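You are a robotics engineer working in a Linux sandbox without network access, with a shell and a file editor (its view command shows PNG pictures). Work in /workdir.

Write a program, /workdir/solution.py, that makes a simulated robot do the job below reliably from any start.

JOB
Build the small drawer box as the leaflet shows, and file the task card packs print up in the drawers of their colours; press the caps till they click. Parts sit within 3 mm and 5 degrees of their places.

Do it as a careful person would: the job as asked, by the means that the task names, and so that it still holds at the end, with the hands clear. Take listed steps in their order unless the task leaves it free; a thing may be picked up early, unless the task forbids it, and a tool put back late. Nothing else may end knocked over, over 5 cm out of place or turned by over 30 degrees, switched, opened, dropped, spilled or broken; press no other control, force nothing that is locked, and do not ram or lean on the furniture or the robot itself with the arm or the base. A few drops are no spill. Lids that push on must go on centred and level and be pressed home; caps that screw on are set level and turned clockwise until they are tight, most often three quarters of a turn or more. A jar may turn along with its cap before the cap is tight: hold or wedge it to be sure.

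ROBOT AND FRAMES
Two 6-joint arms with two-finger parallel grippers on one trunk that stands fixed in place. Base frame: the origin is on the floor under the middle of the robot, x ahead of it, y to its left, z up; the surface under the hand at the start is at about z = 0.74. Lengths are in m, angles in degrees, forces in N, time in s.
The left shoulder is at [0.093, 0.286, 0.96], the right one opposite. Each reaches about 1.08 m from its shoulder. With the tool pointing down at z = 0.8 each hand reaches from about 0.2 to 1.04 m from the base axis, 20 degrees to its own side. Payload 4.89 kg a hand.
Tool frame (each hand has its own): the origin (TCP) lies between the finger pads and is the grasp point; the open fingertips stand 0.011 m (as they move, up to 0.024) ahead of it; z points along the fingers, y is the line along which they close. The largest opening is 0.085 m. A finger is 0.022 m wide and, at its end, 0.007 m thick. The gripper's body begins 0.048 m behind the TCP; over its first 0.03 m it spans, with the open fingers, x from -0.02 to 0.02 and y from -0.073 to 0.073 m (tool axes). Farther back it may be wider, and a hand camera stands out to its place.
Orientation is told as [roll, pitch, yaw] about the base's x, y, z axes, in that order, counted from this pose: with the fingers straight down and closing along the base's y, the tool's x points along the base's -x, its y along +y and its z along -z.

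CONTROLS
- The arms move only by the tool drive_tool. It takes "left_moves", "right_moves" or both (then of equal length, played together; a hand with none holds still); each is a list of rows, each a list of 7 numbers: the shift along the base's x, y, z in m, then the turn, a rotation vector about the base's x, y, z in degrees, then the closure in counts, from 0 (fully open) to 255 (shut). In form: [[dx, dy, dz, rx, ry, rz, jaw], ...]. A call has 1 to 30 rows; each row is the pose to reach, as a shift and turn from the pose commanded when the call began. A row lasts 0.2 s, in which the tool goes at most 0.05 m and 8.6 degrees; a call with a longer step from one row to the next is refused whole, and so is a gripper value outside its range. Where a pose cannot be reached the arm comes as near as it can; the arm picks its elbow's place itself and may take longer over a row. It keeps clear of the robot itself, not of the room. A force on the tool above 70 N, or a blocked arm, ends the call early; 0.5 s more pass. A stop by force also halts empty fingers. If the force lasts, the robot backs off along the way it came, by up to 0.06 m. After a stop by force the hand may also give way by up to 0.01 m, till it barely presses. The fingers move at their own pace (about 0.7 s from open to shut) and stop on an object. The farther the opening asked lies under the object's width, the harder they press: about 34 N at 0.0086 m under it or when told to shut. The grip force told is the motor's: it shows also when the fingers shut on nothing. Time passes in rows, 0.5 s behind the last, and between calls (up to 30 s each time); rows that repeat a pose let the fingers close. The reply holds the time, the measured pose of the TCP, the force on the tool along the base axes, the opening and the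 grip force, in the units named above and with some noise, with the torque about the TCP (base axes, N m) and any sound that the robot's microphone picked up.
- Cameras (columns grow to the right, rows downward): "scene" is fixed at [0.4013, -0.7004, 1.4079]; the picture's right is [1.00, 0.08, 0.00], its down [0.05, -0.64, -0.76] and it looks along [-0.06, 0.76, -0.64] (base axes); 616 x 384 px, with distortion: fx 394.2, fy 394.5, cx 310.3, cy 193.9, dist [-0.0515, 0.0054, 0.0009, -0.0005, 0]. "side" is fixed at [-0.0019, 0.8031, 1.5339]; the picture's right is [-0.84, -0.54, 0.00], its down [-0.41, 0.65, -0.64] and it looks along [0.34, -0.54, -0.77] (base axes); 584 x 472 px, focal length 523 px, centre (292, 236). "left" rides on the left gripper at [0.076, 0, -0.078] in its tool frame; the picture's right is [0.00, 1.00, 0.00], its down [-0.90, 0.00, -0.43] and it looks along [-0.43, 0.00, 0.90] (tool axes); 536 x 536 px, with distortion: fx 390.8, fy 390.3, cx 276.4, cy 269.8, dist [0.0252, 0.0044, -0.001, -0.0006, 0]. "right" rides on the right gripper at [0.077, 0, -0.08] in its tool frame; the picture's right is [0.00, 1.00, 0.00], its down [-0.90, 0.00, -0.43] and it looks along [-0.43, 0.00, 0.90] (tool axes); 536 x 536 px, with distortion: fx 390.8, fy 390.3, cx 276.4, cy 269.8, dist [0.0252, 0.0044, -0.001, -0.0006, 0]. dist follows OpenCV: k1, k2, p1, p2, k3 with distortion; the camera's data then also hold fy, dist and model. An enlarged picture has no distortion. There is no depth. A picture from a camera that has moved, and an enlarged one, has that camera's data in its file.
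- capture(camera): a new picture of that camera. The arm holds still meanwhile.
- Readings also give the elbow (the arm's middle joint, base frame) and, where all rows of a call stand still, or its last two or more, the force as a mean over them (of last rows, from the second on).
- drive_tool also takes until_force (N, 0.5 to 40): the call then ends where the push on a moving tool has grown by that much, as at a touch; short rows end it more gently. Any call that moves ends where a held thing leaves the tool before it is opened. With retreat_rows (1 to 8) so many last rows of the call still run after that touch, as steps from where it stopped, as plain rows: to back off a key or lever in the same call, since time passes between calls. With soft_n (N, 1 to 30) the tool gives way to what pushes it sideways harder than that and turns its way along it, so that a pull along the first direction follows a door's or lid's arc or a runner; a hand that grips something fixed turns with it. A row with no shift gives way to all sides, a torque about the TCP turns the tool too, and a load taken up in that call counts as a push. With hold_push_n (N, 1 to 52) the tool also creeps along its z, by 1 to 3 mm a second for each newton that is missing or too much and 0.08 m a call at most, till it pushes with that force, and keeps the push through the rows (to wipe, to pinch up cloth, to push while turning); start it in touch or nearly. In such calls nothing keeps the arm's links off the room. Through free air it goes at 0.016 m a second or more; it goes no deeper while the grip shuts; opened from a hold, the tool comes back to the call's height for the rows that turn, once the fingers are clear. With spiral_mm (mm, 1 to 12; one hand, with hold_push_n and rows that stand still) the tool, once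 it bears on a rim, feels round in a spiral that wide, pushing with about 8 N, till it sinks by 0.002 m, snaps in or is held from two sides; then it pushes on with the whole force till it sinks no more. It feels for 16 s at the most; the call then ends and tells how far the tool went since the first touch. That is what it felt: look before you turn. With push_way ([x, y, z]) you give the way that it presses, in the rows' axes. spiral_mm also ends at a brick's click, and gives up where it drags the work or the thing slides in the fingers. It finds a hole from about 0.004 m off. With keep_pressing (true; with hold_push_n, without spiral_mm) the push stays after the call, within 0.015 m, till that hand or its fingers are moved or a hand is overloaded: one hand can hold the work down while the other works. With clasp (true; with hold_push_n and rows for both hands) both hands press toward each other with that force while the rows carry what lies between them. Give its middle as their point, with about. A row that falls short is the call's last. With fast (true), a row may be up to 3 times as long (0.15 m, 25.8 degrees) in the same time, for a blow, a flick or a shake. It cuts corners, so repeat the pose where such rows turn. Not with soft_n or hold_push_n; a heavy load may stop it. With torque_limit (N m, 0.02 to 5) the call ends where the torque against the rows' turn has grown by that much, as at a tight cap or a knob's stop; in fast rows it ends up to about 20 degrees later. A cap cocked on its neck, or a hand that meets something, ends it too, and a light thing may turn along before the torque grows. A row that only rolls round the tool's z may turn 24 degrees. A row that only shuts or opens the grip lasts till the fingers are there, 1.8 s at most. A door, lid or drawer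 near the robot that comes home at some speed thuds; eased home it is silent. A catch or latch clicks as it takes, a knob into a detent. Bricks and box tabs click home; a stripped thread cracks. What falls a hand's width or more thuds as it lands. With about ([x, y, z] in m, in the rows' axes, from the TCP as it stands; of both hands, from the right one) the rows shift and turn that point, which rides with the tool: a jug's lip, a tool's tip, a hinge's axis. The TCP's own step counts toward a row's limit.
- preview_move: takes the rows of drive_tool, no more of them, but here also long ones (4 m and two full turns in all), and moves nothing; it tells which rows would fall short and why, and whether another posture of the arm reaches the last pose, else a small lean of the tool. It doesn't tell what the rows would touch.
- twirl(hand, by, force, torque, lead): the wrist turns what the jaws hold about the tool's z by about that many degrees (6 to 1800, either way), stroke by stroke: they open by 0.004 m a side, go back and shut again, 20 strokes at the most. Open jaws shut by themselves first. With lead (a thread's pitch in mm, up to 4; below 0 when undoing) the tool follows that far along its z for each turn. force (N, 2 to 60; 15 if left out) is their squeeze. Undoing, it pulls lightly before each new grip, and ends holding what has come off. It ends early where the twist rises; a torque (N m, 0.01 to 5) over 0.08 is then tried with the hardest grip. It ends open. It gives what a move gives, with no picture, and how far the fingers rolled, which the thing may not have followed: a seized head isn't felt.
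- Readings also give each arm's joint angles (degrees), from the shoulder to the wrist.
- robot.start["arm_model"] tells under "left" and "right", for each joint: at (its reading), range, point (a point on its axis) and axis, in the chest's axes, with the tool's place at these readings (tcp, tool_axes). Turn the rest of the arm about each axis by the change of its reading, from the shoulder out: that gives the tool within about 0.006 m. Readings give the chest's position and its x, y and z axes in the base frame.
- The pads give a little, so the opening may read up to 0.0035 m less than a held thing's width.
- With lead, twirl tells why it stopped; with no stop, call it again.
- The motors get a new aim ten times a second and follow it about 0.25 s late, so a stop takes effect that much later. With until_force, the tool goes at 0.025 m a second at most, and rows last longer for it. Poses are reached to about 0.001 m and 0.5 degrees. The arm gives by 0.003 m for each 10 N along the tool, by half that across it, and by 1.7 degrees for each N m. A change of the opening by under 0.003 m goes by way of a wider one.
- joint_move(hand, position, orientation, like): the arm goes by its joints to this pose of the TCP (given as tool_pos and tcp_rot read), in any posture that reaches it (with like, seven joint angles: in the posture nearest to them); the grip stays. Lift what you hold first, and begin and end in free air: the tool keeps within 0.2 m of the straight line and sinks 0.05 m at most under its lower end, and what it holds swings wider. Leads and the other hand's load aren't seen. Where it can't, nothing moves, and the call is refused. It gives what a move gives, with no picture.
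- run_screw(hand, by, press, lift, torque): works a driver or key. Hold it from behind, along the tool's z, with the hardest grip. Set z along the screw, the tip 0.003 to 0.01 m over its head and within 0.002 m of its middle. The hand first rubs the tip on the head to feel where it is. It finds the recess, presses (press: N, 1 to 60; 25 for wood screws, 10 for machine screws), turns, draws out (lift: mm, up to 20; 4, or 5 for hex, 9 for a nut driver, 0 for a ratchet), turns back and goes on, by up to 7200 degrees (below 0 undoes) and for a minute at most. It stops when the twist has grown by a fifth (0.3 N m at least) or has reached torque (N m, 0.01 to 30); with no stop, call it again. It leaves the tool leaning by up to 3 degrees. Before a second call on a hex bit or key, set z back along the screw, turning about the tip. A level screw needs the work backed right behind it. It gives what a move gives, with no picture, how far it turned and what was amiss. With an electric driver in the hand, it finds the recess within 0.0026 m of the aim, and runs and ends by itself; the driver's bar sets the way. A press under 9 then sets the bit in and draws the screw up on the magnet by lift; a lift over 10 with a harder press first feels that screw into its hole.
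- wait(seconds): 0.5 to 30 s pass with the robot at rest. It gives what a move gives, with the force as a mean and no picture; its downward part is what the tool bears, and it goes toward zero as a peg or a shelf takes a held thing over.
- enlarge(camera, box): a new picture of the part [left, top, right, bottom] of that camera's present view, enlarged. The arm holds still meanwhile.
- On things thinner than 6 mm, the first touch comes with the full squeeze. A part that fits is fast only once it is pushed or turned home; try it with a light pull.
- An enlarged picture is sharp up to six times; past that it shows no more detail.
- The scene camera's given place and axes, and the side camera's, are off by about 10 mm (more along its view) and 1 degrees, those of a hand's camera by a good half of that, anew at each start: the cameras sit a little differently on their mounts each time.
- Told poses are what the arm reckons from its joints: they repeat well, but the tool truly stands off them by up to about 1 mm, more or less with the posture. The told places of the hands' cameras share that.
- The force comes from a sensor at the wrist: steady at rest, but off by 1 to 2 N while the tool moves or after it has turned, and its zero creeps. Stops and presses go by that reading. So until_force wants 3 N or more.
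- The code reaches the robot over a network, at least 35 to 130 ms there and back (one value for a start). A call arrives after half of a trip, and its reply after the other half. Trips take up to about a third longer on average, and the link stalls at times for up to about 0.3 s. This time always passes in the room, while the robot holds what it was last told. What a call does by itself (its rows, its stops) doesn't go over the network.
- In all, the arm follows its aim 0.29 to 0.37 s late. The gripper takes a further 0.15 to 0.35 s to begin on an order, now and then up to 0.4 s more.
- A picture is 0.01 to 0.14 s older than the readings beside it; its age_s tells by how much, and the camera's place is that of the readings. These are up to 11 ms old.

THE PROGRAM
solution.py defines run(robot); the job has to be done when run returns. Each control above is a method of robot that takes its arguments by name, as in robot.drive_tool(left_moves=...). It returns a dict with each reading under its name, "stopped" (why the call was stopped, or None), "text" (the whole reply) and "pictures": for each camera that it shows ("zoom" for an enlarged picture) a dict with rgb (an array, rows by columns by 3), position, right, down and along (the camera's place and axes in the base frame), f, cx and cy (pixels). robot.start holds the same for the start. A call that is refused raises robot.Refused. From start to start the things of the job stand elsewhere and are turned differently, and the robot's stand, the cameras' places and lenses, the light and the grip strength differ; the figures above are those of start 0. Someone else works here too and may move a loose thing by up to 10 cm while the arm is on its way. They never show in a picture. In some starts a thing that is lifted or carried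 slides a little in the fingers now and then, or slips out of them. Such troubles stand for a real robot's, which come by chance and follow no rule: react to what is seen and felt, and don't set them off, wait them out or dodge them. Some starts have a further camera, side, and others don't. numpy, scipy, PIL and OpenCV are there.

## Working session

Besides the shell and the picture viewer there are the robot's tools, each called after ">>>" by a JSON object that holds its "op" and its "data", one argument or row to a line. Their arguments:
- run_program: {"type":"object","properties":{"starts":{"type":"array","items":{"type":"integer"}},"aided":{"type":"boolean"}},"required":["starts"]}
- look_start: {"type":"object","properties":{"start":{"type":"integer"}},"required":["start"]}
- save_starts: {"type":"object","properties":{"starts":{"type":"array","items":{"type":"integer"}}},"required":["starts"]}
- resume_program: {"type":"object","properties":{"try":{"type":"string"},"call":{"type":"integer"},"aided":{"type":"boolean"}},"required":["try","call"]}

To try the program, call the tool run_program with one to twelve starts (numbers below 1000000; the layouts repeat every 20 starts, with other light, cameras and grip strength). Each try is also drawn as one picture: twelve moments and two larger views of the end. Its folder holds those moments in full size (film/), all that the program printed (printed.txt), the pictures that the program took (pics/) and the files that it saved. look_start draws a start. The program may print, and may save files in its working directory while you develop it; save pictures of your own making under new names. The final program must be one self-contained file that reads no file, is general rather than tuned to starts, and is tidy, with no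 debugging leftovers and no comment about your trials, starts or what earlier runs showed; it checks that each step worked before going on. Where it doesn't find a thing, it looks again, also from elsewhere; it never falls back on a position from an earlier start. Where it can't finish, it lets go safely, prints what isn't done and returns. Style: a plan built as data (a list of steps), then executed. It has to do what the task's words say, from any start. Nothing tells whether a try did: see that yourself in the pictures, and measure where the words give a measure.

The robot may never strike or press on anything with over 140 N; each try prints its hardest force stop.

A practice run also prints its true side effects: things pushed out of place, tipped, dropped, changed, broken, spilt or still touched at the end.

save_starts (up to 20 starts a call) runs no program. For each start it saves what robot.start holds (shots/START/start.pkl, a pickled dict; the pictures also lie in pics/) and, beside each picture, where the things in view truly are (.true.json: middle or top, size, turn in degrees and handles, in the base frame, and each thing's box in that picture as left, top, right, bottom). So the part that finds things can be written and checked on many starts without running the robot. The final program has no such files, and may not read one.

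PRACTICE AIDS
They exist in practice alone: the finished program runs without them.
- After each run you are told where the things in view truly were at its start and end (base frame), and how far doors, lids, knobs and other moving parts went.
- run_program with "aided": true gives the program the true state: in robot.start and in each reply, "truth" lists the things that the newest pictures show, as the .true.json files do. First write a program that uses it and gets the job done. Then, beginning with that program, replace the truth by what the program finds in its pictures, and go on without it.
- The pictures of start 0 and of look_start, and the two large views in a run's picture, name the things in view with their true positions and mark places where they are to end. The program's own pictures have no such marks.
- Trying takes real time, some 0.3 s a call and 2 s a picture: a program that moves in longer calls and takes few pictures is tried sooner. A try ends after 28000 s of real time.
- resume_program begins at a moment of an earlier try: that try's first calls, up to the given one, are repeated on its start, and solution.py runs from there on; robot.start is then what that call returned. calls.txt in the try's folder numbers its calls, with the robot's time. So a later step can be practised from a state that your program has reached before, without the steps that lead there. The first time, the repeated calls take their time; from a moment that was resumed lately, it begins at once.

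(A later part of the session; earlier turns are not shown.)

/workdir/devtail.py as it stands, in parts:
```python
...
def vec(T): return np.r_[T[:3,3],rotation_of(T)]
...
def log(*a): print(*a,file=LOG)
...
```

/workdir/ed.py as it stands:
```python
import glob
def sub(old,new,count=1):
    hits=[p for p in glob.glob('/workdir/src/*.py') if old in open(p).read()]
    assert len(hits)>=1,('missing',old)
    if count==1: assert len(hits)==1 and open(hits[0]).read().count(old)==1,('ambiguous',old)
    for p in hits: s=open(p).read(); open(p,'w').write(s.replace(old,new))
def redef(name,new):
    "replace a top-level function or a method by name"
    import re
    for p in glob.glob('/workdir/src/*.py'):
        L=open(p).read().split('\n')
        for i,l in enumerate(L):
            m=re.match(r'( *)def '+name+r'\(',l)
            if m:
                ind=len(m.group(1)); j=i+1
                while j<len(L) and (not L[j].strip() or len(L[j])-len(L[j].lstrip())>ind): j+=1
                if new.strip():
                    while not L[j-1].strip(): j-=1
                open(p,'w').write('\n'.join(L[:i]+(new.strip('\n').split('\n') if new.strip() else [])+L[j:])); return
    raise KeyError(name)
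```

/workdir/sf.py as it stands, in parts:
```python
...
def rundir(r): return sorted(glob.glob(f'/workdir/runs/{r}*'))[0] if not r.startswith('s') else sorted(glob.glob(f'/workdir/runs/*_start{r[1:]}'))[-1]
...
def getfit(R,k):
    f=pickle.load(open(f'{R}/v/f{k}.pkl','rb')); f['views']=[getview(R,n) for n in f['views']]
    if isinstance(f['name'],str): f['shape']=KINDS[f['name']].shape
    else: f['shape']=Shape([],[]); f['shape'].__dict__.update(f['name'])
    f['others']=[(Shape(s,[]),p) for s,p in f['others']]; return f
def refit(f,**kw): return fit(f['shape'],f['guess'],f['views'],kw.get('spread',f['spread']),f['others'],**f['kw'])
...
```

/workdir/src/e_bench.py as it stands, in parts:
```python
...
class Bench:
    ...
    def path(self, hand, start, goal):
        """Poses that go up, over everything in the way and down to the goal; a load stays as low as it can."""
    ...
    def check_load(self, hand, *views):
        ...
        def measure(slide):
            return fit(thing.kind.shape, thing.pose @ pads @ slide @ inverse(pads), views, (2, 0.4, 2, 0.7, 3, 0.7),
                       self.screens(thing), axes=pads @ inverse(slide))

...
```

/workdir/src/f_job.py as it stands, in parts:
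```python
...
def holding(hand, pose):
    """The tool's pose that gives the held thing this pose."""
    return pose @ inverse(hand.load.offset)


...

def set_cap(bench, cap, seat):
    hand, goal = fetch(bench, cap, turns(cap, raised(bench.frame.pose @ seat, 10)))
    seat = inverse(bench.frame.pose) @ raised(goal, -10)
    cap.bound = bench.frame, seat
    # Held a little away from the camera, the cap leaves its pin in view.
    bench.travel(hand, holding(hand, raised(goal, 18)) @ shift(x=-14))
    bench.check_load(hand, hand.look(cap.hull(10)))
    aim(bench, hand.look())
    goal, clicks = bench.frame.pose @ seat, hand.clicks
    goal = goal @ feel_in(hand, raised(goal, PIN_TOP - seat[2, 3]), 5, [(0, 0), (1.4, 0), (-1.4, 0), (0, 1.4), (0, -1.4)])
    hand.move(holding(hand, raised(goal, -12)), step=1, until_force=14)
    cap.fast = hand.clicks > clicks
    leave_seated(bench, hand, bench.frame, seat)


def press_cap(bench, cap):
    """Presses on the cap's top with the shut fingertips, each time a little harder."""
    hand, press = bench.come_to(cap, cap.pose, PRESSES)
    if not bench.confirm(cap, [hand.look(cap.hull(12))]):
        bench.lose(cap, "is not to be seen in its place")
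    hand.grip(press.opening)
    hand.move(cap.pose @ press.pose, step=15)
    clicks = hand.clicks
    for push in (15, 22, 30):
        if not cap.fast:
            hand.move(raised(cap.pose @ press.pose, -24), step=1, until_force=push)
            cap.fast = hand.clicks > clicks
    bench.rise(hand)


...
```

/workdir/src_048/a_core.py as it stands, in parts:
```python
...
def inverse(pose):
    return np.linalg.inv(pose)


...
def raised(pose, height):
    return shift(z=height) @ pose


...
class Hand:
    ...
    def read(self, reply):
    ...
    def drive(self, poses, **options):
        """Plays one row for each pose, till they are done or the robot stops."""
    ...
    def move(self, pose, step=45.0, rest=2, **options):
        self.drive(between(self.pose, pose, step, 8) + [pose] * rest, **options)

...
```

```bash
cd /workdir; for s in 570 571 576; do echo "=== $s"; n=$(grep -an "FAIL slide" runs/050_start$s/log.txt | head -1 | cut -d: -f1); head -n $((n+75)) runs/050_start$s/log.txt | awk '/^STEP slide in the (left|right)/{c++} c' | grep -av " route \|agree\|approach\|rise\|lift\|until_force': \(8\|10\)}" | awk '/measure side/{m++; if(m>2) next} !/measure side/{m=0} {print}' | cut -c1-150 | sed 's/stopped in row \([0-9]*\).*/STOP\1/; s/{.until_force.: 5}//' | tail -42; done
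```

```text
=== 570
  fit269 loose side v[38, 39, 40, 41] s=0.44 n=771 d=[ 0. -0. -0. -0.  0.  0.] at [ 586.8 -149.6  767.6]
  fit270 refine id side panel s=0.45 n=774 d=[-0.  -0.  -0.  -0.1  0.   0. ] at [ 586.8 -149.6  767.5] tilt 4
  fit272 loose side v[38, 39, 40, 41] s=0.73 n=1277 d=[-1.2  0.4 -7.7  0.3  0.7  0.1] at [ 586.5 -149.2  745.9]
  fit273 loose side v[38, 39, 40, 41] s=0.40 n=710 d=[ 4.5 -1.8  0.3 -0.4 -2.6 -0.7] at [ 585.  -156.5  753.4]
  fit274 loose side v[38, 39, 40, 41] s=0.47 n=824 d=[-0.9  0.  -3.1  0.2  0.7  0.1] at [ 586.6 -151.2  778.4]
  fit275 loose side v[38, 39, 40, 41] s=0.31 n=558 d=[-7.2 -1.2 -0.7 -2.2  6.3  0.3] at [ 585.4 -146.8  781.2]
  fit276 loose side v[38, 39, 40, 41] s=0.73 n=1276 d=[-1.2  0.4  8.3  0.3  0.7  0.1] at [ 586.5 -149.2  745.9]
  fit277 loose side v[38, 39, 40, 41] s=0.42 n=747 d=[ 5.   1.   0.7  1.3 -1.8 -1. ] at [ 588.  -155.9  737.8]
  fit278 loose side v[38, 39, 40, 41] s=0.40 n=698 d=[ 1.9 -1.2  5.   0.4  0.8 -0.2] at [ 587.7 -150.1  802.6]
  fit279 loose side v[38, 39, 40, 41] s=0.34 n=598 d=[ 1.7 -0.6 -1.3 -0.2 -1.5 -4.6] at [ 585.9 -156.8  795.9]
  fit280 loose side v[38, 39, 40, 41] s=0.73 n=1278 d=[-0. -0. -0. -0.  0.  0.] at [ 586.5 -149.2  745.9]
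  fit281 refine id side panel s=0.73 n=1277 d=[ 0.  0. -0.  0. -0. -0.] at [ 586.5 -149.2  745.9] tilt 3
  fit283 refine id side panel s=0.35 n=486 d=[-1.6 -0.3 -3.8  0.6 -0.1  2.5] at [ 589.1 -143.1  791.4] tilt 11
  fit285 loose side v[38, 39, 40, 41] s=0.40 n=579 d=[-1.6  1.2 -5.   0.8 -0.1  2.7] at [ 588.  -143.7  786.1]
  fit286 loose side v[38, 39, 40, 41] s=0.34 n=685 d=[ 1.2 -2.4 -4.4 -3.   1.1 -0.1] at [ 586.7 -146.8  786.1]
  fit287 loose side v[38, 39, 40, 41] s=0.40 n=574 d=[-0. -0.  0. -0.  0. -0.] at [ 588.  -143.8  786.2]
  fit288 refine id side panel s=0.39 n=571 d=[ 0.  -0.1  0.1 -0.2  0.  -0. ] at [ 588.2 -143.8  786.2] tilt 11
  fit290 loose side v[38, 39, 40, 41] s=0.45 n=778 d=[-9.1  2.  -3.1  1.1  6.7 -0.7] at [ 586.7 -149.6  767.7]
  fit291 loose side v[38, 39, 40, 41] s=0.34 n=613 d=[ 8.6  0.2  7.3 -1.7 -4.1 -1. ] at [ 588.7 -154.4  777.4]
  fit292 loose side v[38, 39, 40, 41] s=0.38 n=673 d=[-5.   1.4 -2.2  0.9  6.3 -1. ] at [ 586.6 -150.9  796.9]
  fit293 loose side v[38, 39, 40, 41] s=0.33 n=589 d=[ 3.  -2.1  4.5 -2.3 -7.6  0.1] at [ 585.7 -153.6  803.1]
  fit294 loose side v[38, 39, 40, 41] s=0.73 n=1280 d=[-12.8   2.9  -8.6   1.4   7.4  -0.7] at [ 586.5 -149.2  745.9]
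  fit295 loose side v[38, 39, 40, 41] s=0.39 n=688 d=[ 8.  -3.  -1.  -1.8 -6.1 -0.9] at [ 586.1 -149.3  753.6]
  fit296 loose side v[38, 39, 40, 41] s=0.34 n=535 d=[-0.5  2.8 -2.6  4.6  0.8 -1. ] at [ 584.7 -149.4  813. ]
  fit297 loose side v[38, 39, 40, 41] s=0.31 n=580 d=[ 1.6  0.1 -6.4  2.3  0.1 -2.4] at [ 587.7 -153.1  808.4]
  fit298 loose side v[38, 39, 40, 41] s=0.73 n=1279 d=[-0. -0. -0. -0.  0.  0.] at [ 586.5 -149.2  745.9]
  fit299 refine id side panel s=0.73 n=1277 d=[-0. -0. -0. -0.  0. -0.] at [ 586.5 -149.2  745.9] tilt 3
  fit301 refine id side panel s=0.73 n=1277 d=[-0.7 -0.2  1.5 -0.3 -2.9 -1.1] at [ 586.5 -149.2  745.9] tilt 3
  fit303 loose side v[38, 39, 40, 41] s=0.74 n=1281 d=[ 0. -0.  0. -0. -0.  0.] at [ 586.5 -149.2  745.9]
  fit304 loose side v[38, 39, 40, 41] s=0.46 n=820 d=[ 0.7  5.8 -0.2  0.3 -0.4 -0.4] at [ 592.3 -153.4  745.4]
  fit305 loose side v[38, 39, 40, 41] s=0.73 n=1276 d=[ 0.  0.  0.  0. -0. -0.] at [ 586.5 -149.2  745.9]
  fit306 refine id side panel s=0.73 n=1278 d=[ 0. -0.  0.  0. -0. -0.] at [ 586.5 -149.2  745.9] tilt 3
  fit308 loose side v[38, 39, 40, 41] s=0.73 n=1275 d=[-0. -0. 14. -0.  0. -0.] at [ 586.5 -149.2  745.9]
  fit309 loose side v[38, 39, 40, 41] s=0.40 n=713 d=[ 0.8 -3.5 -1.6 -3.1  1.8 -1. ] at [ 583.1 -152.6  730.1]
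  fit310 loose side v[38, 39, 40, 41] s=0.73 n=1280 d=[ -0.   0. -14.  -0.   0.   0.] at [ 586.5 -149.2  745.9]
  fit311 loose side v[38, 39, 40, 41] s=0.41 n=715 d=[ 3.4  5.6 -5.7  0.1 -2.  -0.7] at [ 592.1 -156.5  753.8]
  fit312 loose side v[38, 39, 40, 41] s=0.56 n=950 d=[ 2.4 -0.9 -2.1 -0.7 -2.3 -0.2] at [ 587.4 -144.9  714. ]
  fit313 loose side v[38, 39, 40, 41] s=0.43 n=766 d=[ 4.7  2.4  0.4 -0.  -0.7 -1. ] at [ 588.9 -155.6  715.8]
  fit314 loose side v[38, 39, 40, 41] s=0.46 n=810 d=[-0.  -0.1  2.4  0.  -0.   0.1] at [ 586.5 -151.1  778.2]
  fit315 loose side v[38, 39, 40, 41] s=0.34 n=614 d=[-0.1 -2.4  1.9 -2.3  3.3 -0.4] at [ 584.  -154.4  777.6]
  fit316 loose side v[38, 39, 40, 41] s=0.73 n=1276 d=[-0. -0. -0.  0.  0.  0.] at [ 586.5 -149.2  745.9]
  fit317 refine id side panel s=0.73 n=1277 d=[ 0.  0. -0.  0. -0. -0.] at [ 586.5 -149.2  745.9] tilt 3
=== 571
  fit370 loose side v[39, 40, 41, 42] s=0.45 n=704 d=[ 0.  0. -0. -0.  0. -0.] at [ 485.  -118.4  774.6]
  fit371 refine id side panel s=0.45 n=704 d=[ 0. -0. -0.  0. -0.  0.] at [ 485.  -118.4  774.5] tilt 0
  fit373 loose side v[39, 40, 41, 42] s=0.49 n=758 d=[-0.7  0.2 -1.2  0.   0.5  0.5] at [ 485.3 -119.8  764.9]
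  fit374 loose side v[39, 40, 41, 42] s=0.35 n=580 d=[-4.1 -0.5 -1.8 -0.3 -1.3  0.3] at [ 485.  -118.5  764.4]
  fit375 loose side v[39, 40, 41, 42] s=0.41 n=628 d=[-1.2  0.6 -9.9  0.2 -0.2  0.1] at [ 484.7 -120.7  784.2]
  fit376 loose side v[39, 40, 41, 42] s=0.28 n=477 d=[-7.1  0.5 -2.4  1.   4.1  0.1] at [ 485.8 -116.2  791.8]
  fit377 loose side v[39, 40, 41, 42] s=0.70 n=1091 d=[-1.4  0.5 -4.5  0.4  1.3  0.1] at [ 485.1 -120.1  745.7]
  fit378 loose side v[39, 40, 41, 42] s=0.42 n=691 d=[-1.7 -0.7 -4.7 -0.4 -1.4  0.2] at [ 485.  -120.5  745.4]
  fit379 loose side v[39, 40, 41, 42] s=0.35 n=551 d=[-0.1  1.3 -8.9  2.5 -1.2  1.7] at [ 483.9 -120.   801.2]
  fit380 loose side v[39, 40, 41, 42] s=0.32 n=554 d=[ 8.5  3.5 -1.   0.6 -3.9  0. ] at [ 488.5 -132.1  808.9]
  fit381 loose side v[39, 40, 41, 42] s=0.70 n=1089 d=[ 0. -0.  0. -0. -0.  0.] at [ 485.1 -120.1  745.7]
  fit382 refine id side panel s=0.70 n=1088 d=[-0.  0. -0.  0.  0. -0.] at [ 485.1 -120.1  745.6] tilt 0
  fit384 refine id side panel s=0.37 n=533 d=[-4.5  1.3 -2.   0.7  1.2  2.2] at [ 485.1 -118.9  799. ] tilt 3
  fit386 loose side v[39, 40, 41, 42] s=0.37 n=527 d=[-0.   0.  -0.1  0.1  0.   0.1] at [ 485.1 -118.9  799. ]
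  fit387 loose side v[39, 40, 41, 42] s=0.27 n=490 d=[-1.  -0.2 -0.4 -0.8  2.9  0.3] at [ 485.  -121.3  798.5]
  fit388 loose side v[39, 40, 41, 42] s=0.37 n=530 d=[ 0. -0.  0. -0. -0. -0.] at [ 485.1 -118.9  799. ]
  fit389 refine id side panel s=0.37 n=524 d=[-0.  -0.   0.1 -0.   0.  -0. ] at [ 485.1 -118.9  799.1] tilt 3
  fit391 loose side v[39, 40, 41, 42] s=0.45 n=699 d=[-1.5 -0.  -4.8 -0.   1.5 -0.1] at [ 485.3 -119.5  780.2]
  fit392 loose side v[39, 40, 41, 42] s=0.33 n=561 d=[-1.8 -0.4 -4.6  0.1 -1.2  0.2] at [ 484.9 -119.7  780.4]
  fit393 loose side v[39, 40, 41, 42] s=0.37 n=579 d=[ 0.2 -0.2 -0.5 -0.2  0.9  0. ] at [ 485.2 -119.3  812.5]
  fit394 loose side v[39, 40, 41, 42] s=0.26 n=495 d=[-4.3  0.1  0.9 -1.9  5.2 -0.7] at [ 485.1 -118.8  813.9]
  fit395 loose side v[39, 40, 41, 42] s=0.49 n=757 d=[-2.6  0.2 -4.2  0.1  2.   0.3] at [ 485.3 -119.8  764.8]
  fit396 loose side v[39, 40, 41, 42] s=0.35 n=578 d=[-2.1 -0.4 -4.6 -0.3 -2.8  0.2] at [ 485.  -118.6  764.5]
  fit397 loose side v[39, 40, 41, 42] s=0.34 n=522 d=[ 0.4 -0.3  1.9 -0.2  0.6 -0.2] at [ 485.1 -120.   830.9]
  fit398 loose side v[39, 40, 41, 42] s=0.25 n=438 d=[10.2  3.6 -3.4 -2.3 -5.4  0.4] at [ 488.5 -133.8  825. ]
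  fit399 loose side v[39, 40, 41, 42] s=0.49 n=751 d=[-0.   0.   0.2 -0.  -0.   0.1] at [ 485.2 -119.8  765. ]
  fit400 refine id side panel s=0.50 n=771 d=[-0.   0.1 -0.   0.1  0.   0.1] at [ 485.2 -119.9  765. ] tilt 1
  fit402 refine id side panel s=0.70 n=1090 d=[-0.7 -0.8  1.3 -0.3  0.5  0.8] at [ 485.2 -120.1  745.6] tilt 0
  fit404 loose side v[39, 40, 41, 42] s=0.69 n=1085 d=[ 0.  0. -0.  0.  0.  0.] at [ 485.1 -120.1  745.6]
  fit405 loose side v[39, 40, 41, 42] s=0.42 n=694 d=[-3.1 -0.2 -0.3 -0.1 -0.1  0.2] at [ 484.9 -120.5  745.3]
  fit406 loose side v[39, 40, 41, 42] s=0.70 n=1089 d=[-0. -0. -0. -0.  0. -0.] at [ 485.1 -120.1  745.6]
  fit407 refine id side panel s=0.70 n=1087 d=[ 0. -0.  0. -0. -0. -0.] at [ 485.2 -120.1  745.6] tilt 0
  fit409 loose side v[39, 40, 41, 42] s=0.69 n=1084 d=[-0.  0. 14.  0.  0. -0.] at [ 485.1 -120.1  745.6]
  fit410 loose side v[39, 40, 41, 42] s=0.37 n=619 d=[-6.3 -0.1  2.2  0.2  2.3  0.3] at [ 485.1 -117.3  733.8]
  fit411 loose side v[39, 40, 41, 42] s=0.69 n=1086 d=[ -0.   0. -14.   0.   0.   0.] at [ 485.1 -120.1  745.7]
  fit412 loose side v[39, 40, 41, 42] s=0.37 n=616 d=[ -4.9  -0.1 -10.2   0.2   1.5   0.2] at [ 485.1 -118.7  749.4]
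  fit413 loose side v[39, 40, 41, 42] s=0.50 n=761 d=[ 2.7 -0.4  0.3 -0.6 -2.6 -0.1] at [ 485.7 -117.4  715.9]
  fit414 loose side v[39, 40, 41, 42] s=0.39 n=663 d=[-1.4  4.6 -4.7  0.3  4.  -0.4] at [ 489.9 -122.2  711. ]
  fit415 loose side v[39, 40, 41, 42] s=0.44 n=690 d=[ 1.6 -0.  -1.1  0.1 -0.6  0.3] at [ 485.1 -118.4  774.6]
  fit416 loose side v[39, 40, 41, 42] s=0.33 n=562 d=[-3.8 -0.2  4.3 -0.1  1.6  0. ] at [ 484.9 -119.7  779.9]
  fit417 loose side v[39, 40, 41, 42] s=0.69 n=1079 d=[ 0. -0. -0. -0. -0.  0.] at [ 485.1 -120.1  745.6]
  fit418 refine id side panel s=0.70 n=1091 d=[-0. -0.  0. -0.  0. -0.] at [ 485.2 -120.1  745.7] tilt 0
=== 576
  fit251 loose side v[31, 32, 33, 34] s=0.75 n=1224 d=[-15.1  -3.7  -8.3  -2.1   9.    0.1] at [ 536.  -148.7  745.6]
  fit252 loose side v[31, 32, 33, 34] s=0.42 n=692 d=[ 8.2  3.2 -0.2  1.8 -6.9  0.1] at [ 535.7 -146.6  754.1]
  fit253 loose side v[31, 32, 33, 34] s=0.38 n=547 d=[-2.3 -0.7 -6.5 -0.2 -0.9  0.7] at [ 535.1 -145.5  808.7]
  fit254 loose side v[31, 32, 33, 34] s=0.28 n=516 d=[ 0.7  1.3 -1.2  1.2 -2.  -0.1] at [ 535.9 -148.1  813.6]
  fit255 loose side v[31, 32, 33, 34] s=0.76 n=1238 d=[-0. -0. -0. -0.  0. -0.] at [ 536.  -148.7  745.6]
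  fit256 refine id side panel s=0.76 n=1240 d=[ 0.  0. -0.  0. -0. -0.] at [ 536.  -148.7  745.6] tilt 0
  fit258 refine id side panel s=0.44 n=689 d=[-1.6  1.4 -2.8  1.2 -1.   0.1] at [ 533.6 -139.6  785.8] tilt 9
  fit260 loose side v[31, 32, 33, 34] s=0.44 n=690 d=[0.  0.1 0.  0.  0.  0. ] at [ 533.6 -139.6  785.8]
  fit261 loose side v[31, 32, 33, 34] s=0.34 n=609 d=[ 4.2  2.3 -7.   1.  -2.2 -0.3] at [ 535.7 -146.1  777.6]
  fit262 loose side v[31, 32, 33, 34] s=0.45 n=696 d=[ 0.   0.  -0.   0.  -0.  -0.1] at [ 533.6 -139.6  785.8]
  fit263 refine id side panel s=0.45 n=697 d=[-0.   0.  -0.   0.   0.   0.1] at [ 533.5 -139.6  785.7] tilt 9
  fit265 loose side v[31, 32, 33, 34] s=0.42 n=599 d=[-4.4 -1.3  5.4 -0.4  0.3 -0. ] at [ 534.6 -142.7  776.5]
  fit266 loose side v[31, 32, 33, 34] s=0.31 n=588 d=[-0.5  1.2  2.5  0.5  1.2  3.2] at [ 534.3 -140.8  773.9]
  fit267 loose side v[31, 32, 33, 34] s=0.40 n=627 d=[-0.2 -0.1 -9.6 -0.1 -0.  -0.4] at [ 533.8 -140.5  790.1]
  fit268 loose side v[31, 32, 33, 34] s=0.32 n=586 d=[-1.5  0.9 -4.9  0.7 -1.5 -0.4] at [ 534.8 -142.9  794.4]
  fit269 loose side v[31, 32, 33, 34] s=0.76 n=1236 d=[-15.   -3.8  -8.2  -2.1   9.    0.1] at [ 536.  -148.7  745.6]
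  fit270 loose side v[31, 32, 33, 34] s=0.42 n=688 d=[ 8.2  3.3 -0.1  1.9 -6.9  0.1] at [ 535.8 -146.6  754.1]
  fit271 loose side v[31, 32, 33, 34] s=0.47 n=813 d=[-4.7 -1.5 -4.7 -2.5  8.7  0.4] at [ 536.  -148.1  809.9]
  fit272 loose side v[31, 32, 33, 34] s=0.28 n=512 d=[ 0.6  1.2 -1.   1.1 -2.  -0.1] at [ 535.8 -148.   813.7]
  fit273 loose side v[31, 32, 33, 34] s=0.76 n=1239 d=[-0. -0. -0. -0.  0. -0.] at [ 536.  -148.7  745.6]
  fit274 refine id side panel s=0.76 n=1235 d=[ 0. -0. -0. -0. -0. -0.] at [ 536.  -148.7  745.6] tilt 0
  fit276 refine id side panel s=0.55 n=921 d=[-6.9  0.9 -0.9  0.8  4.1  0.4] at [ 536.  -147.6  775.7] tilt 0
  fit278 loose side v[31, 32, 33, 34] s=0.55 n=930 d=[-0.1  0.   0.4  0.1  0.1 -0. ] at [ 536.  -147.7  776. ]
  fit279 loose side v[31, 32, 33, 34] s=0.33 n=557 d=[ 0.2  0.5  1.  -0.8  3.4  0.9] at [ 536.5 -151.3  776.7]
  fit280 loose side v[31, 32, 33, 34] s=0.55 n=923 d=[ 0.1 -0.1 -0.2 -0.1 -0.  -0. ] at [ 536.  -147.6  775.8]
  fit281 refine id side panel s=0.55 n=928 d=[ 0.  0.  0.  0. -0.  0.] at [ 536.  -147.6  775.9] tilt 0
  fit283 loose side v[31, 32, 33, 34] s=0.75 n=1226 d=[ -1.2   0.2 -16.1   0.2   0.5   0.1] at [ 536.  -148.7  745.6]
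  fit284 loose side v[31, 32, 33, 34] s=0.41 n=671 d=[-4.3 -0.2 -7.6 -0.3  1.5  0.2] at [ 535.9 -146.7  754. ]
  fit285 loose side v[31, 32, 33, 34] s=0.53 n=902 d=[ -0.4   0.2 -11.2   0.2  -0.1   0.2] at [ 535.8 -148.   778.5]
  fit286 loose side v[31, 32, 33, 34] s=0.35 n=578 d=[-2.4 -0.2  3.7 -0.7  0.2 -0.6] at [ 535.7 -148.8  793.3]
  fit287 loose side v[31, 32, 33, 34] s=0.76 n=1230 d=[-1.2  0.2 -0.1  0.2  0.5  0.1] at [ 536.  -148.7  745.6]
  fit288 loose side v[31, 32, 33, 34] s=0.49 n=777 d=[-2.2 -0.  -0.1 -0.2 -0.4 -0.2] at [ 536.2 -148.7  745.6]
  fit289 loose side v[31, 32, 33, 34] s=0.47 n=807 d=[-0.4 -0.2  4.2 -0.3  0.2  0.3] at [ 536.1 -148.1  809.8]
  fit290 loose side v[31, 32, 33, 34] s=0.35 n=576 d=[-2.1  0.5 -1.4  0.4 -0.4 -0.2] at [ 536.3 -149.   804.2]
  fit291 loose side v[31, 32, 33, 34] s=0.76 n=1236 d=[-0.  0. -0. -0.  0. -0.] at [ 536.  -148.7  745.6]
  fit292 refine id side panel s=0.76 n=1237 d=[-0. -0.  0. -0.  0.  0.] at [ 536.  -148.7  745.6] tilt 0
  fit294 refine id side panel s=0.76 n=1238 d=[-1.2 -0.9  0.9  0.1  0.6  1.1] at [ 536.  -148.7  745.6] tilt 0
  TRACED side panel True at [ 535.9 -152.6  810.1] tilt 0 truth [([0.535, -0.153, 0.81], 0)]
STEP slide in the right side panel t=700 cpu=87 call=190
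  fit296 close_look side v[35] s=0.83 n=323 d=[-0.   0.9  0.5  0.  -0.1 -0.1] at [ 535.1 -148.7  746. ]
  fit297 stays side v[36] s=0.83 n=322 d=[ 0.4 -0.4 -0.1 -0.2 -0.   0.1] at [ 535.4 -148.3  746. ]
    #200 take r [ 534.1 -150.3  872.9] F[ 0.   0.3 -0.3] g6.7    
```

```bash
cd /workdir; for s in 570 571 576; do echo "=== $s"; awk '/^STEP/{c=($0 ~ /slide in the (left|right)/)} c' runs/050_start$s/log.txt | grep -a "STEP\|measure\|aim\|until_force': 5\|SEAT" | awk '/measure side/{m++; if(m>2) next} !/measure side/{m=0} /feel_in/{f++; if(f>2&&f<11) next} !/feel_in/{f=0} {print}' | sed 's/stopped in row \([0-9]*\).*/STOP\1/; s/{.until_force.: 5}//' | cut -c1-130; done
```

```text
=== 570
STEP slide in the right side panel t=456 cpu=63 call=114
  fit228 measure side v[31, 32] s=0.93 n=472 d=[ 0.2  0.3 -1.   0.  -0.  -0.4] at [577.1   8.3 911.7]
  fit229 measure side v[31, 32] s=0.92 n=470 d=[ 0.2  0.4  1.7 -0.  -0.  -0.4] at [577.1   8.3 911.4]
  fit235 aim frame v[31] s=0.89 n=802 d=[-0.5 -0.1  0.  -0.1 -0.1 -0.1] at [576.8  91.6 739.9]
    #135 feel_in r [ 576.6   35.5 1002.8] F[-0.4 -0.4 -1.1] g6.9    
  SEAT slide in the right side panel [58.5 -0.3 12.   0.   0.   0.4]
STEP slide in the left side panel t=522 cpu=66 call=141
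  fit239 measure side v[36, 37] s=0.87 n=365 d=[ 0.5 -0.6 -1.6  0.1 -0.   0.9] at [577.2 174.8 910.7]
  fit240 measure side v[36, 37] s=0.86 n=368 d=[ 0.2 -0.7  0.9  0.1 -0.   0.3] at [577.3 174.4 910.2]
  fit246 aim frame v[36] s=0.92 n=712 d=[ 0.2 -0.1 -0.1 -0.   0.   0. ] at [576.9  91.6 739.8]
    #161 feel_in r [ 576.2  147.6 1008.3] F[ 0.2 -0.1  0. ] g6.9  STOP7
    #165 feel_in r [ 576.3  148.9 1006.3] F[-0.2  0.1 -1.5] g6.9  STOP8
    #201 feel_in r [ 576.8  148.2 1008. ] F[-1.1 -0.1  0.2] g6.9  STOP8
STEP slide in the left side panel t=725 cpu=98 call=219
  fit321 measure side v[44, 45] s=0.88 n=366 d=[ 0.5 -0.4 -1.5  0.1 -0.   0.8] at [578.2 174.7 909.8]
  fit322 measure side v[44, 45] s=0.87 n=365 d=[ 0.5 -0.4  1.2  0.1 -0.   0.8] at [578.2 174.7 909.5]
  fit328 aim frame v[44] s=0.92 n=704 d=[-1.1 -0.2 -0.1 -0.   0.1  0. ] at [576.7  92.6 739.7]
    #239 feel_in r [ 576.7  149.4 1003.7] F[ 1.   0.  -0.3] g6.9    
  SEAT slide in the left side panel [-58.7  -0.5  12.    0.    0.  180. ]
=== 571
STEP slide in the right side panel t=540 cpu=76 call=141
  fit340 measure side v[37, 38] s=0.87 n=438 d=[ 0.6 -0.1 -1.2 -0.1 -0.1 -0.8] at [455.3 -59.7 911.1]
  fit341 measure side v[37, 38] s=0.87 n=435 d=[ 0.6 -0.   1.3 -0.2 -0.1 -0.8] at [455.4 -59.7 910.7]
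  fit347 aim frame v[37] s=0.86 n=778 d=[ 0.5 -0.2 -0.   0.  -0.1 -0.2] at [454.6  24.1 739.7]
    #162 feel_in r [ 454.   -31.6 1007.7] F[ 0.7 -0.8  0.9] g6.7  STOP7
    #166 feel_in r [ 454.2  -32.7 1005.9] F[ 0.7  0.7 -1. ] g6.7  STOP7
    #202 feel_in r [ 453.4  -33.  1006.8] F[-0.1  0.5  0. ] g6.7  STOP7
STEP slide in the right side panel t=767 cpu=108 call=221
  fit422 measure side v[45, 46] s=0.84 n=351 d=[ 0.3  0.  -1.7  0.3 -0.   0.5] at [454.5 -59.2 910.1]
  fit423 measure side v[45, 46] s=0.84 n=352 d=[ 0.3 -0.   1.   0.3 -0.   0.5] at [454.5 -59.2 909.8]
  fit429 aim frame v[45] s=0.81 n=779 d=[ 0.  -0.4 -0.  -0.1 -0.  -0.2] at [454.2  24.4 739.7]
    #242 feel_in r [ 454.9  -32.7 1007. ] F[ 0.  -0.1 -0.2] g6.7  STOP7
    #246 feel_in r [ 454.2  -33.3 1004.1] F[ 1.9  0.4 -1.6] g6.7    
  SEAT slide in the right side panel [59.1 -0.1 12.  -0.   0.  -0.1]
STEP slide in the left side panel t=861 cpu=111 call=252
  fit433 measure side v[50, 51] s=0.77 n=327 d=[ 0.2  1.  -9.   1.4  0.2  0.9] at [454.3 106.8 902.2]
  fit434 measure side v[50, 51] s=0.82 n=367 d=[ 0.   0.4 -8.7  0.3  0.2  0.7] at [454.9 106.6 899.5]
  fit440 aim frame v[50] s=0.90 n=705 d=[ 0.2  0.1 -0.1  0.   0.1 -0.1] at [454.4  24.2 739.6]
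    #273 feel_in r [ 453.3   81.  1013.4] F[-0.9  0.9 -1. ] g6.7    
  SEAT slide in the left side panel [-58.6  -0.3  12.   -0.   -0.  179.9]
=== 576
STEP slide in the right side panel t=474 cpu=60 call=110
  fit232 measure side v[29, 30] s=0.87 n=360 d=[ 0.7  0.7 -1.   0.1 -0.1 -1. ] at [532.6  16.7 911.6]
  fit233 measure side v[29, 30] s=0.86 n=358 d=[ 0.6  0.7  1.7  0.1 -0.1 -0.9] at [532.7  16.8 911.3]
  fit239 aim frame v[29] s=0.93 n=820 d=[ 0.2 -0.2  0.2 -0.  -0.2 -0.2] at [531.6 100.5 740.1]
    #131 feel_in r [ 531.    44.3 1008.3] F[ 0.1 -0.4  0.7] g6.7  STOP7
    #135 feel_in r [ 530.6   43.7 1007.2] F[ 0.5 -0.1  0.2] g6.7  STOP8
    #171 feel_in r [ 529.9   43.5 1007.5] F[-0.1 -0.4  0.8] g6.7  STOP8
STEP slide in the right side panel t=700 cpu=87 call=190
  fit298 measure side v[37, 38] s=0.90 n=453 d=[ 0.  -0.2 -1.6  0.3  0.   0.4] at [531.9  17.7 909.8]
  fit299 measure side v[37, 38] s=0.90 n=455 d=[ 0.  -0.3  1.1  0.4  0.   0.4] at [531.8  17.7 909.5]
  fit305 aim frame v[37] s=0.89 n=886 d=[ 0.   0.2  0.   0.1  0.  -0.3] at [531.8 100.8 740.1]
    #211 feel_in r [ 533.    43.9 1003.7] F[-0.2 -0.1 -0.5] g6.7    
  SEAT slide in the right side panel [58.8 -0.2 12.   0.  -0.  -0.1]
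STEP slide in the left side panel t=779 cpu=90 call=217
  fit309 measure side v[42, 43] s=0.90 n=446 d=[ 0.1 -0.7 -0.5  0.1 -0.   0.2] at [532.8 183.7 911.7]
  fit310 measure side v[42, 43] s=0.89 n=447 d=[ 0.1 -1.1  1.   0.1  0.   0.2] at [533.2 183.7 910.2]
  fit316 aim frame v[42] s=0.93 n=781 d=[ 0.5 -0.2  0.   0.1 -0.   0. ] at [531.5 100.2 740.1]
    #238 feel_in r [ 530.7  157.6 1002.2] F[-0.1  0.7 -0.7] g6.7    
  SEAT slide in the left side panel [-58.6  -0.5  12.    0.   -0.  179.8]
```

```bash
cd /workdir; python3 - <<'E'
import glob,re,numpy as np
rows={'side':[],'back':[]}
for f in sorted(glob.glob('runs/0[345]*/log.txt')):
    if int(f[5:8])<35: continue
    for blk in open(f,errors='ignore').read().split('STEP ')[1:]:
        if not blk.startswith('slide in') or 'RESCUE' in blk: continue
        k='back' if 'back' in blk.split('\n')[0] else 'side'
        M=[(float(m[0]),np.array(m[1].split(),float)) for m in re.findall(r'measure %s v\[.*?\] s=([\d.]+) n=\d+ d=\[(.*?)\]'%k,blk)]
        T=re.findall(r"feel_in .*'until_force': 5\} (stopped)?",blk)
        if M and T:
            s,d=max(M,key=lambda m:m[0]); rows[k].append((abs(d[5]),len(T),T[-1]=='',f[5:-8],d[5],d[0]))
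for k,R in rows.items():
    print(k,len(R))
    for lo,hi in ((0,.15),(.15,.35),(.35,.55),(.55,.75),(.75,3)):
        print(' ',lo,sorted(r[1] if r[2] else 99 for r in R if lo<=r[0]<hi))
E
```

```text
side 108
  0 [1, 1, 1, 1, 1, 1, 1, 1, 1, 1, 1, 1, 1, 1, 1, 1, 1, 1, 1, 1, 1, 1, 1, 1, 1, 1, 1, 1, 1, 1, 1, 2, 5]
  0.15 [1, 1, 1, 1, 1, 1, 1, 1, 1, 1, 1, 1, 1, 1, 1, 1, 1, 1, 1, 1, 1, 1, 2, 2, 2]
  0.35 [1, 1, 1, 1, 1, 1, 1, 1, 1, 1, 1, 1, 1, 1, 1, 2, 2, 2]
  0.55 [1, 1, 1, 1, 1, 1, 1, 1, 1, 1, 1, 1, 1, 1, 1, 2, 2, 3, 5]
  0.75 [1, 1, 1, 1, 1, 2, 2, 2, 5, 10, 99, 99, 99]
back 67
  0 [1, 1, 1, 1, 1, 1, 1, 1, 1, 1, 1, 1, 1, 1, 1, 1, 1, 1, 1, 1, 1, 1, 1, 1, 1, 1, 1, 1, 1, 1, 1, 1, 1, 1, 1, 1, 1, 1, 2, 2]
  0.15 [1, 1, 1, 1, 1, 1, 1, 1, 1, 1, 1, 1, 1, 1, 1, 1, 1, 1, 1, 1, 1, 1, 1, 2, 3]
  0.35 [1, 1]
  0.55 []
  0.75 []
```

```bash
cd /workdir; grep -n "^def fit" -A48 src/b_vision.py; cat t9.py | head -20; grep -n "def getview" -A12 *.py | head -30
```

```text
197:def fit(shape, guess, views, spread, others=(), axes=np.eye(4), past_fingers=True):
198-    """Moves the shape from the guess till its edges lie on those of the pictures.
199-
200-    spread tells how far off the guess may be along and about the given axes of the shape.
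201-    """
202-    def placed(change):
203-        return guess @ axes @ nudge(change * spread) @ inverse(axes)
204-
205-    spread = np.maximum(np.array(spread, float), 1e-3)
206-    total, result = np.zeros(6), Fit(guess)
207-    for tries, reach, widths in ((400, 45, (4, 3, 2, 1.5, 1, 1)), (40, 10, (2, 1.5, 1, 1, 0.8)), (1, 5, (1, 0.8, 0.8, 0.8))):
208-        pose = placed(total)
209-        found = [(view, *edge_samples(shape, pose, view, others, past_fingers)) for view in views]
210-        found = [entry for entry in found if len(entry[1])]
211-        if sum(len(entry[1]) for entry in found) < 6:
212-            return result
213-        slopes = np.vstack([
214-            np.stack([np.sum((view.project(apply(placed(total + 0.01 * axis), points)) - pixels)
215-                             * normals, axis=1) * 100 for axis in np.eye(6)], axis=1)
216-            for view, points, pixels, normals in found])
217-        places, clarity = (np.vstack(part) for part in zip(*(view.edge_table(*rest, reach) for view, _, *rest in found)))
218-        # One pixel, or as many as 0.3 mm take up, or as many as several views may disagree by.
219-        grain = np.concatenate([view.focal[0] * np.maximum(0.3 / np.linalg.norm(apply(pose, points) - view.eye, axis=1),
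220-                                                           0.002 * (len(views) > 1)) for view, points, _, _ in found]).clip(1)
221-
222-        def match(changes, width):
223-            rows = np.arange(0, len(slopes), 1 + len(slopes) * len(changes) // 1_500_000)
224-            offsets = changes @ slopes[rows].T
225-            columns = np.round(2 * (offsets + reach)).astype(int).clip(0, 4 * reach)
226-            misses = (places[rows, columns] - offsets) / grain[rows]
227-            return misses, clarity[rows, columns] * np.exp(-0.5 * (misses / width) ** 2)
228-
229-        def best(changes, width, count):
230-            scores = match(changes, width)[1].mean(axis=1) - 0.004 * np.sum((total + changes) ** 2, axis=1)
231-            return changes[np.argsort(-scores)[:count]]
232-
233-        changes = np.random.default_rng(0).normal(size=(10 * tries - 9, 6)) * (0.8 if tries > 100 else 0.25)
234-        changes[0] = 0
235-        changes = np.vstack([changes[:1], best(changes, widths[0], tries // 5)])
236-        design = slopes / grain[:, None]
237-        products = (design[:, :, None] * design[:, None, :]).reshape(-1, 36)
238-        for width in widths:
239-            misses, weights = match(changes, width)
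240-            normal = (weights @ products).reshape(-1, 6, 6) + np.eye(6)
241-            changes = changes + np.linalg.solve(normal, ((weights * misses) @ design - total - changes)[..., None])[..., 0]
242-        change = best(changes, widths[-1], 1)
243-        misses = match(change, 1)[0][0]
244-        total = total + change[0]
245-        good, offsets = np.abs(misses) < 1.1, misses * grain + slopes @ change[0]
# offline: survey's spot() and trace() against the truth
exec(open('/workdir/t7.py').read().split("def test")[0])
def truth_of(R,V):
    T={}
    for v in V:
        for x in v.truth or []: T[x['name'],tuple(np.round(x['centre'],2))]=x
    return list(T.values())
def err(t,T):
    c=apply(t.pose,t.kind.middle); key={'top plate':'plate'}.get(t.kind.name,t.kind.name)
    X=[x for x in T if key in x['name'] and (t.colour or '') in x['name'] and (key!='drawer' or 'frame' not in x['name'])]
    if not X: return 0,0,0
    x=min(X,key=lambda x:np.linalg.norm(np.array(x['centre'])*1000-c)); return np.linalg.norm(np.array(x['centre'])*1000-c),wrap(yaw_of(t.pose)-x['yaw'],t.kind.period),tilt_of(t.pose)-x['tilt']
if __name__=='__main__':
  for r in sys.argv[2:]:
    R=rundir(r); c=min(int(p.split('/')[-1][:-6]) for p in glob.glob(R+'/v/*.state')); b=state(R,c); V=[getview(R,n) for n in range(16)]; T=truth_of(R,V)
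    b.look_at=lambda *a,**k: V; t0=time.time()
    if sys.argv[1]=='spot':
        for t in b.parts: t.lost=True
        for name,ts in itertools.groupby(b.parts,lambda t:t.name): b.spot(list(ts),V)
    else:
sf.py:5:def getview(R,n):
sf.py-6-    d=pickle.load(open(f'{R}/v/{n}.pkl','rb')); h=fake(d['hand']); h.pose,h.gap=d['pose'],d['gap']
sf.py-7-    try: h.mount,h.white=pickle.load(open(f'{R}/v/hands.pkl','rb'))[h.name]
sf.py-8-    except FileNotFoundError: pass
sf.py-9-    v=View(h,dict(d['picture'],rgb=cv2.imdecode(d['picture']['png'],1))); v.truth=d['truth']; v.n=n; return v
sf.py-10-def getfit(R,k):
sf.py-11-    f=pickle.load(open(f'{R}/v/f{k}.pkl','rb')); f['views']=[getview(R,n) for n in f['views']]
sf.py-12-    if isinstance(f['name'],str): f['shape']=KINDS[f['name']].shape
sf.py-13-    else: f['shape']=Shape([],[]); f['shape'].__dict__.update(f['name'])
sf.py-14-    f['others']=[(Shape(s,[]),p) for s,p in f['others']]; return f
sf.py-15-def refit(f,**kw): return fit(f['shape'],f['guess'],f['views'],kw.get('spread',f['spread']),f['others'],**f['kw'])
sf.py-16-def show(v,f=None,pose=None,S=536,label=''):
sf.py-17-    sc=S/536; im=cv2.resize((255*(v.rgb/255)**.7).astype('u1')[:,:,::-1],(S,S),interpolation=cv2.INTER_CUBIC if sc>=1 else cv2.INTER_AREA)
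```

```bash
cd /workdir; cat > t22.py <<'E'
exec(open('/workdir/t11.py').read().split("if __name__=='__main__':\n    pics")[0])
for r,k in (('050_start570',239),('050_start570',321),('050_start571',340),('050_start571',422),('050_start576',232),('050_start576',298)):
    f=getfit(rundir(r),k); out=''
    for y in (.7,.1,.03,.01):
        g=refit(f,spread=(2,.4,2,.7,3,y)); out+=f' | {g.support:.2f} {np.round(vec(inverse(f["guess"])@g.pose)[[0,1,5]],2)}'
    print(r,out)
E
python3 t22.py; S=560 python3 sf.py 050_start576 232 | tail -2
```

```text
050_start570  | 0.88 [ 0.48 -0.65  0.81] | 0.88 [-0.01 -0.75  0.05] | 0.88 [-0.04 -0.75  0.  ] | 0.88 [-0.04 -0.75  0.  ]
050_start570  | 0.88 [ 0.5  -0.35  0.91] | 0.88 [-0.06 -0.45  0.03] | 0.88 [-0.08 -0.45  0.  ] | 0.88 [-0.09 -0.45  0.  ]
050_start571  | 0.87 [ 0.49 -0.07 -0.65] | 0.85 [ 0.1  -0.01 -0.05] | 0.85 [ 0.07  0.01 -0.01] | 0.85 [ 0.07  0.01 -0.  ]
050_start571  | 0.85 [0.31 0.04 0.54] | 0.83 [-0.01 -0.03  0.06] | 0.83 [-0.05 -0.03  0.  ] | 0.84 [-0.05 -0.03  0.  ]
050_start576  | 0.87 [ 0.66  0.67 -0.95] | 0.86 [ 0.09  0.83 -0.06] | 0.86 [ 0.06  0.85 -0.01] | 0.86 [ 0.06  0.85 -0.  ]
050_start576  | 0.89 [ 0.04 -0.25  0.37] | 0.89 [-0.14 -0.3   0.12] | 0.87 [-0.19 -0.3  -0.  ] | 0.87 [-0.19 -0.3  -0.  ]
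```

View /workdir/v/a.jpg

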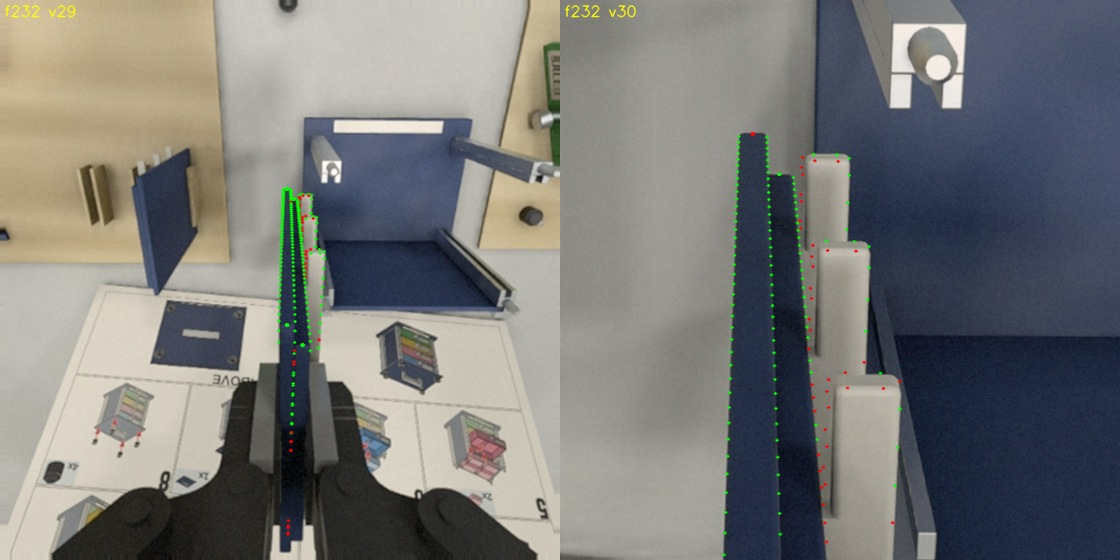

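```bash
cd /workdir; cat > /tmp/e.py <<'E'
import sys; sys.path.insert(0,'/workdir')
from ed import *
sub("(2, 0.4, 2, 0.7, 3, 0.7),","(2, 0.4, 2, 0.7, 3, 0.12),")
sub('''def set_cap(bench, cap, seat):''','''def push_on(hand, cap, pose, force):
    """Pushes the cap down with up to this force and listens for its click, which may be heard a moment late."""
    hand.move(pose, step=1, until_force=force)
    hand.drive([hand.pose])
    cap.fast = hand.clicks > 0


def set_cap(bench, cap, seat):''')
sub("goal, clicks = bench.frame.pose @ seat, hand.clicks","goal, hand.clicks = bench.frame.pose @ seat, 0")
sub('''    hand.move(holding(hand, raised(goal, -12)), step=1, until_force=14)
    cap.fast = hand.clicks > clicks
''','''    push_on(hand, cap, holding(hand, raised(goal, -12)), 14)
''')
sub('''    clicks = hand.clicks
    for push in (15, 22, 30):
        if not cap.fast:
            hand.move(raised(cap.pose @ press.pose, -24), step=1, until_force=push)
            cap.fast = hand.clicks > clicks
''','''    hand.clicks = 0
    for force in (15, 22, 30):
        if not cap.fast:
            push_on(hand, cap, raised(cap.pose @ press.pose, -24), force)
''')
E
python3 /tmp/e.py; grep -a "STEP\|FAIL\|RESCUE\|END" runs/050_start571/log.txt | cut -c1-110 | awk 'NR>14' | head -60; grep -ac PREVIEW runs/050_start571/log.txt;  grep -a PREVIEW runs/050_start571/log.txt | sed 's/[0-9.-]\+/N/g' | cut -c1-260 | sort | uniq -c | sort -rn | head -5
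```

```text
  FAIL start the yellow drawer on its runners : Setback('the yellow drawer is not where it was seen') ['start_
STEP find what has moved t=1225 cpu=143 call=415
STEP start the yellow drawer on its runners t=1246 cpu=147 call=427
STEP file yellow pack 1 t=1355 cpu=154 call=477
STEP file yellow pack 2 t=1412 cpu=156 call=500
  FAIL file yellow pack 2 : Setback('the yellow pack is out of reach') ['file_pack:1944', 'fetch:1696', 'lay_a
STEP find what has moved t=1566 cpu=175 call=692
STEP file yellow pack 2 t=1587 cpu=177 call=704
  RESCUE yellow pack tilt 11 -> 90 tool 35 -> 45 gap 70
  RESCUE yellow pack tilt 90 -> 0 tool 45 -> 45 gap 70
STEP shut the yellow drawer t=1863 cpu=202 call=952
STEP start the pink drawer on its runners t=1904 cpu=204 call=978
STEP file pink pack 1 t=1977 cpu=207 call=1014
STEP file pink pack 2 t=2030 cpu=208 call=1037
STEP centre pink pack 1 t=2079 cpu=210 call=1059
STEP shut the pink drawer t=2110 cpu=211 call=1073
STEP start the blue drawer on its runners t=2149 cpu=212 call=1098
STEP file blue pack 1 t=2226 cpu=215 call=1131
STEP file blue pack 2 t=2300 cpu=216 call=1155
STEP shut the blue drawer t=2360 cpu=218 call=1177
STEP set the top plate on the pins t=2392 cpu=219 call=1201
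STEP set cap 1 on its pin t=2433 cpu=221 call=1230
STEP set cap 2 on its pin t=2489 cpu=223 call=1256
STEP set cap 3 on its pin t=2552 cpu=225 call=1279
STEP set cap 4 on its pin t=2615 cpu=227 call=1303
STEP take the hands away t=2677 cpu=232 call=1326
END t=2683 cpu=232 pics=192 {'preview_move': (565, 415), 'drive_tool': (571, 1598), 'capture': (84, 117), 'enl
376
    122     PREVIEW ['right_moves'] N right hand would fall short: row N, N, N, N (row N: the arm would meet the robot's body; short by N m and N degrees; another posture of the arm reaches the last pose)
     98     PREVIEW ['right_moves'] N right hand would fall short: row N, N, N (row N: the arm would meet the robot's body; short by N m and N degrees; another posture of the arm reaches the last pose)
     52     PREVIEW ['left_moves'] N left hand would fall short: row N, N, N (row N: the arm would meet the robot's body; short by N m and N degrees; another posture of the arm reaches the last pose)
     34     PREVIEW ['right_moves'] N right hand would fall short: row N, N, N, N, N (row N: the arm would meet the robot's body; short by N m and N degrees; another posture of the arm reaches the last pose)
     33     PREVIEW ['left_moves'] N left hand would fall short: row N, N (row N: the arm would meet the robot's body; short by N m and N degrees; another posture of the arm reaches the last pose)
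```

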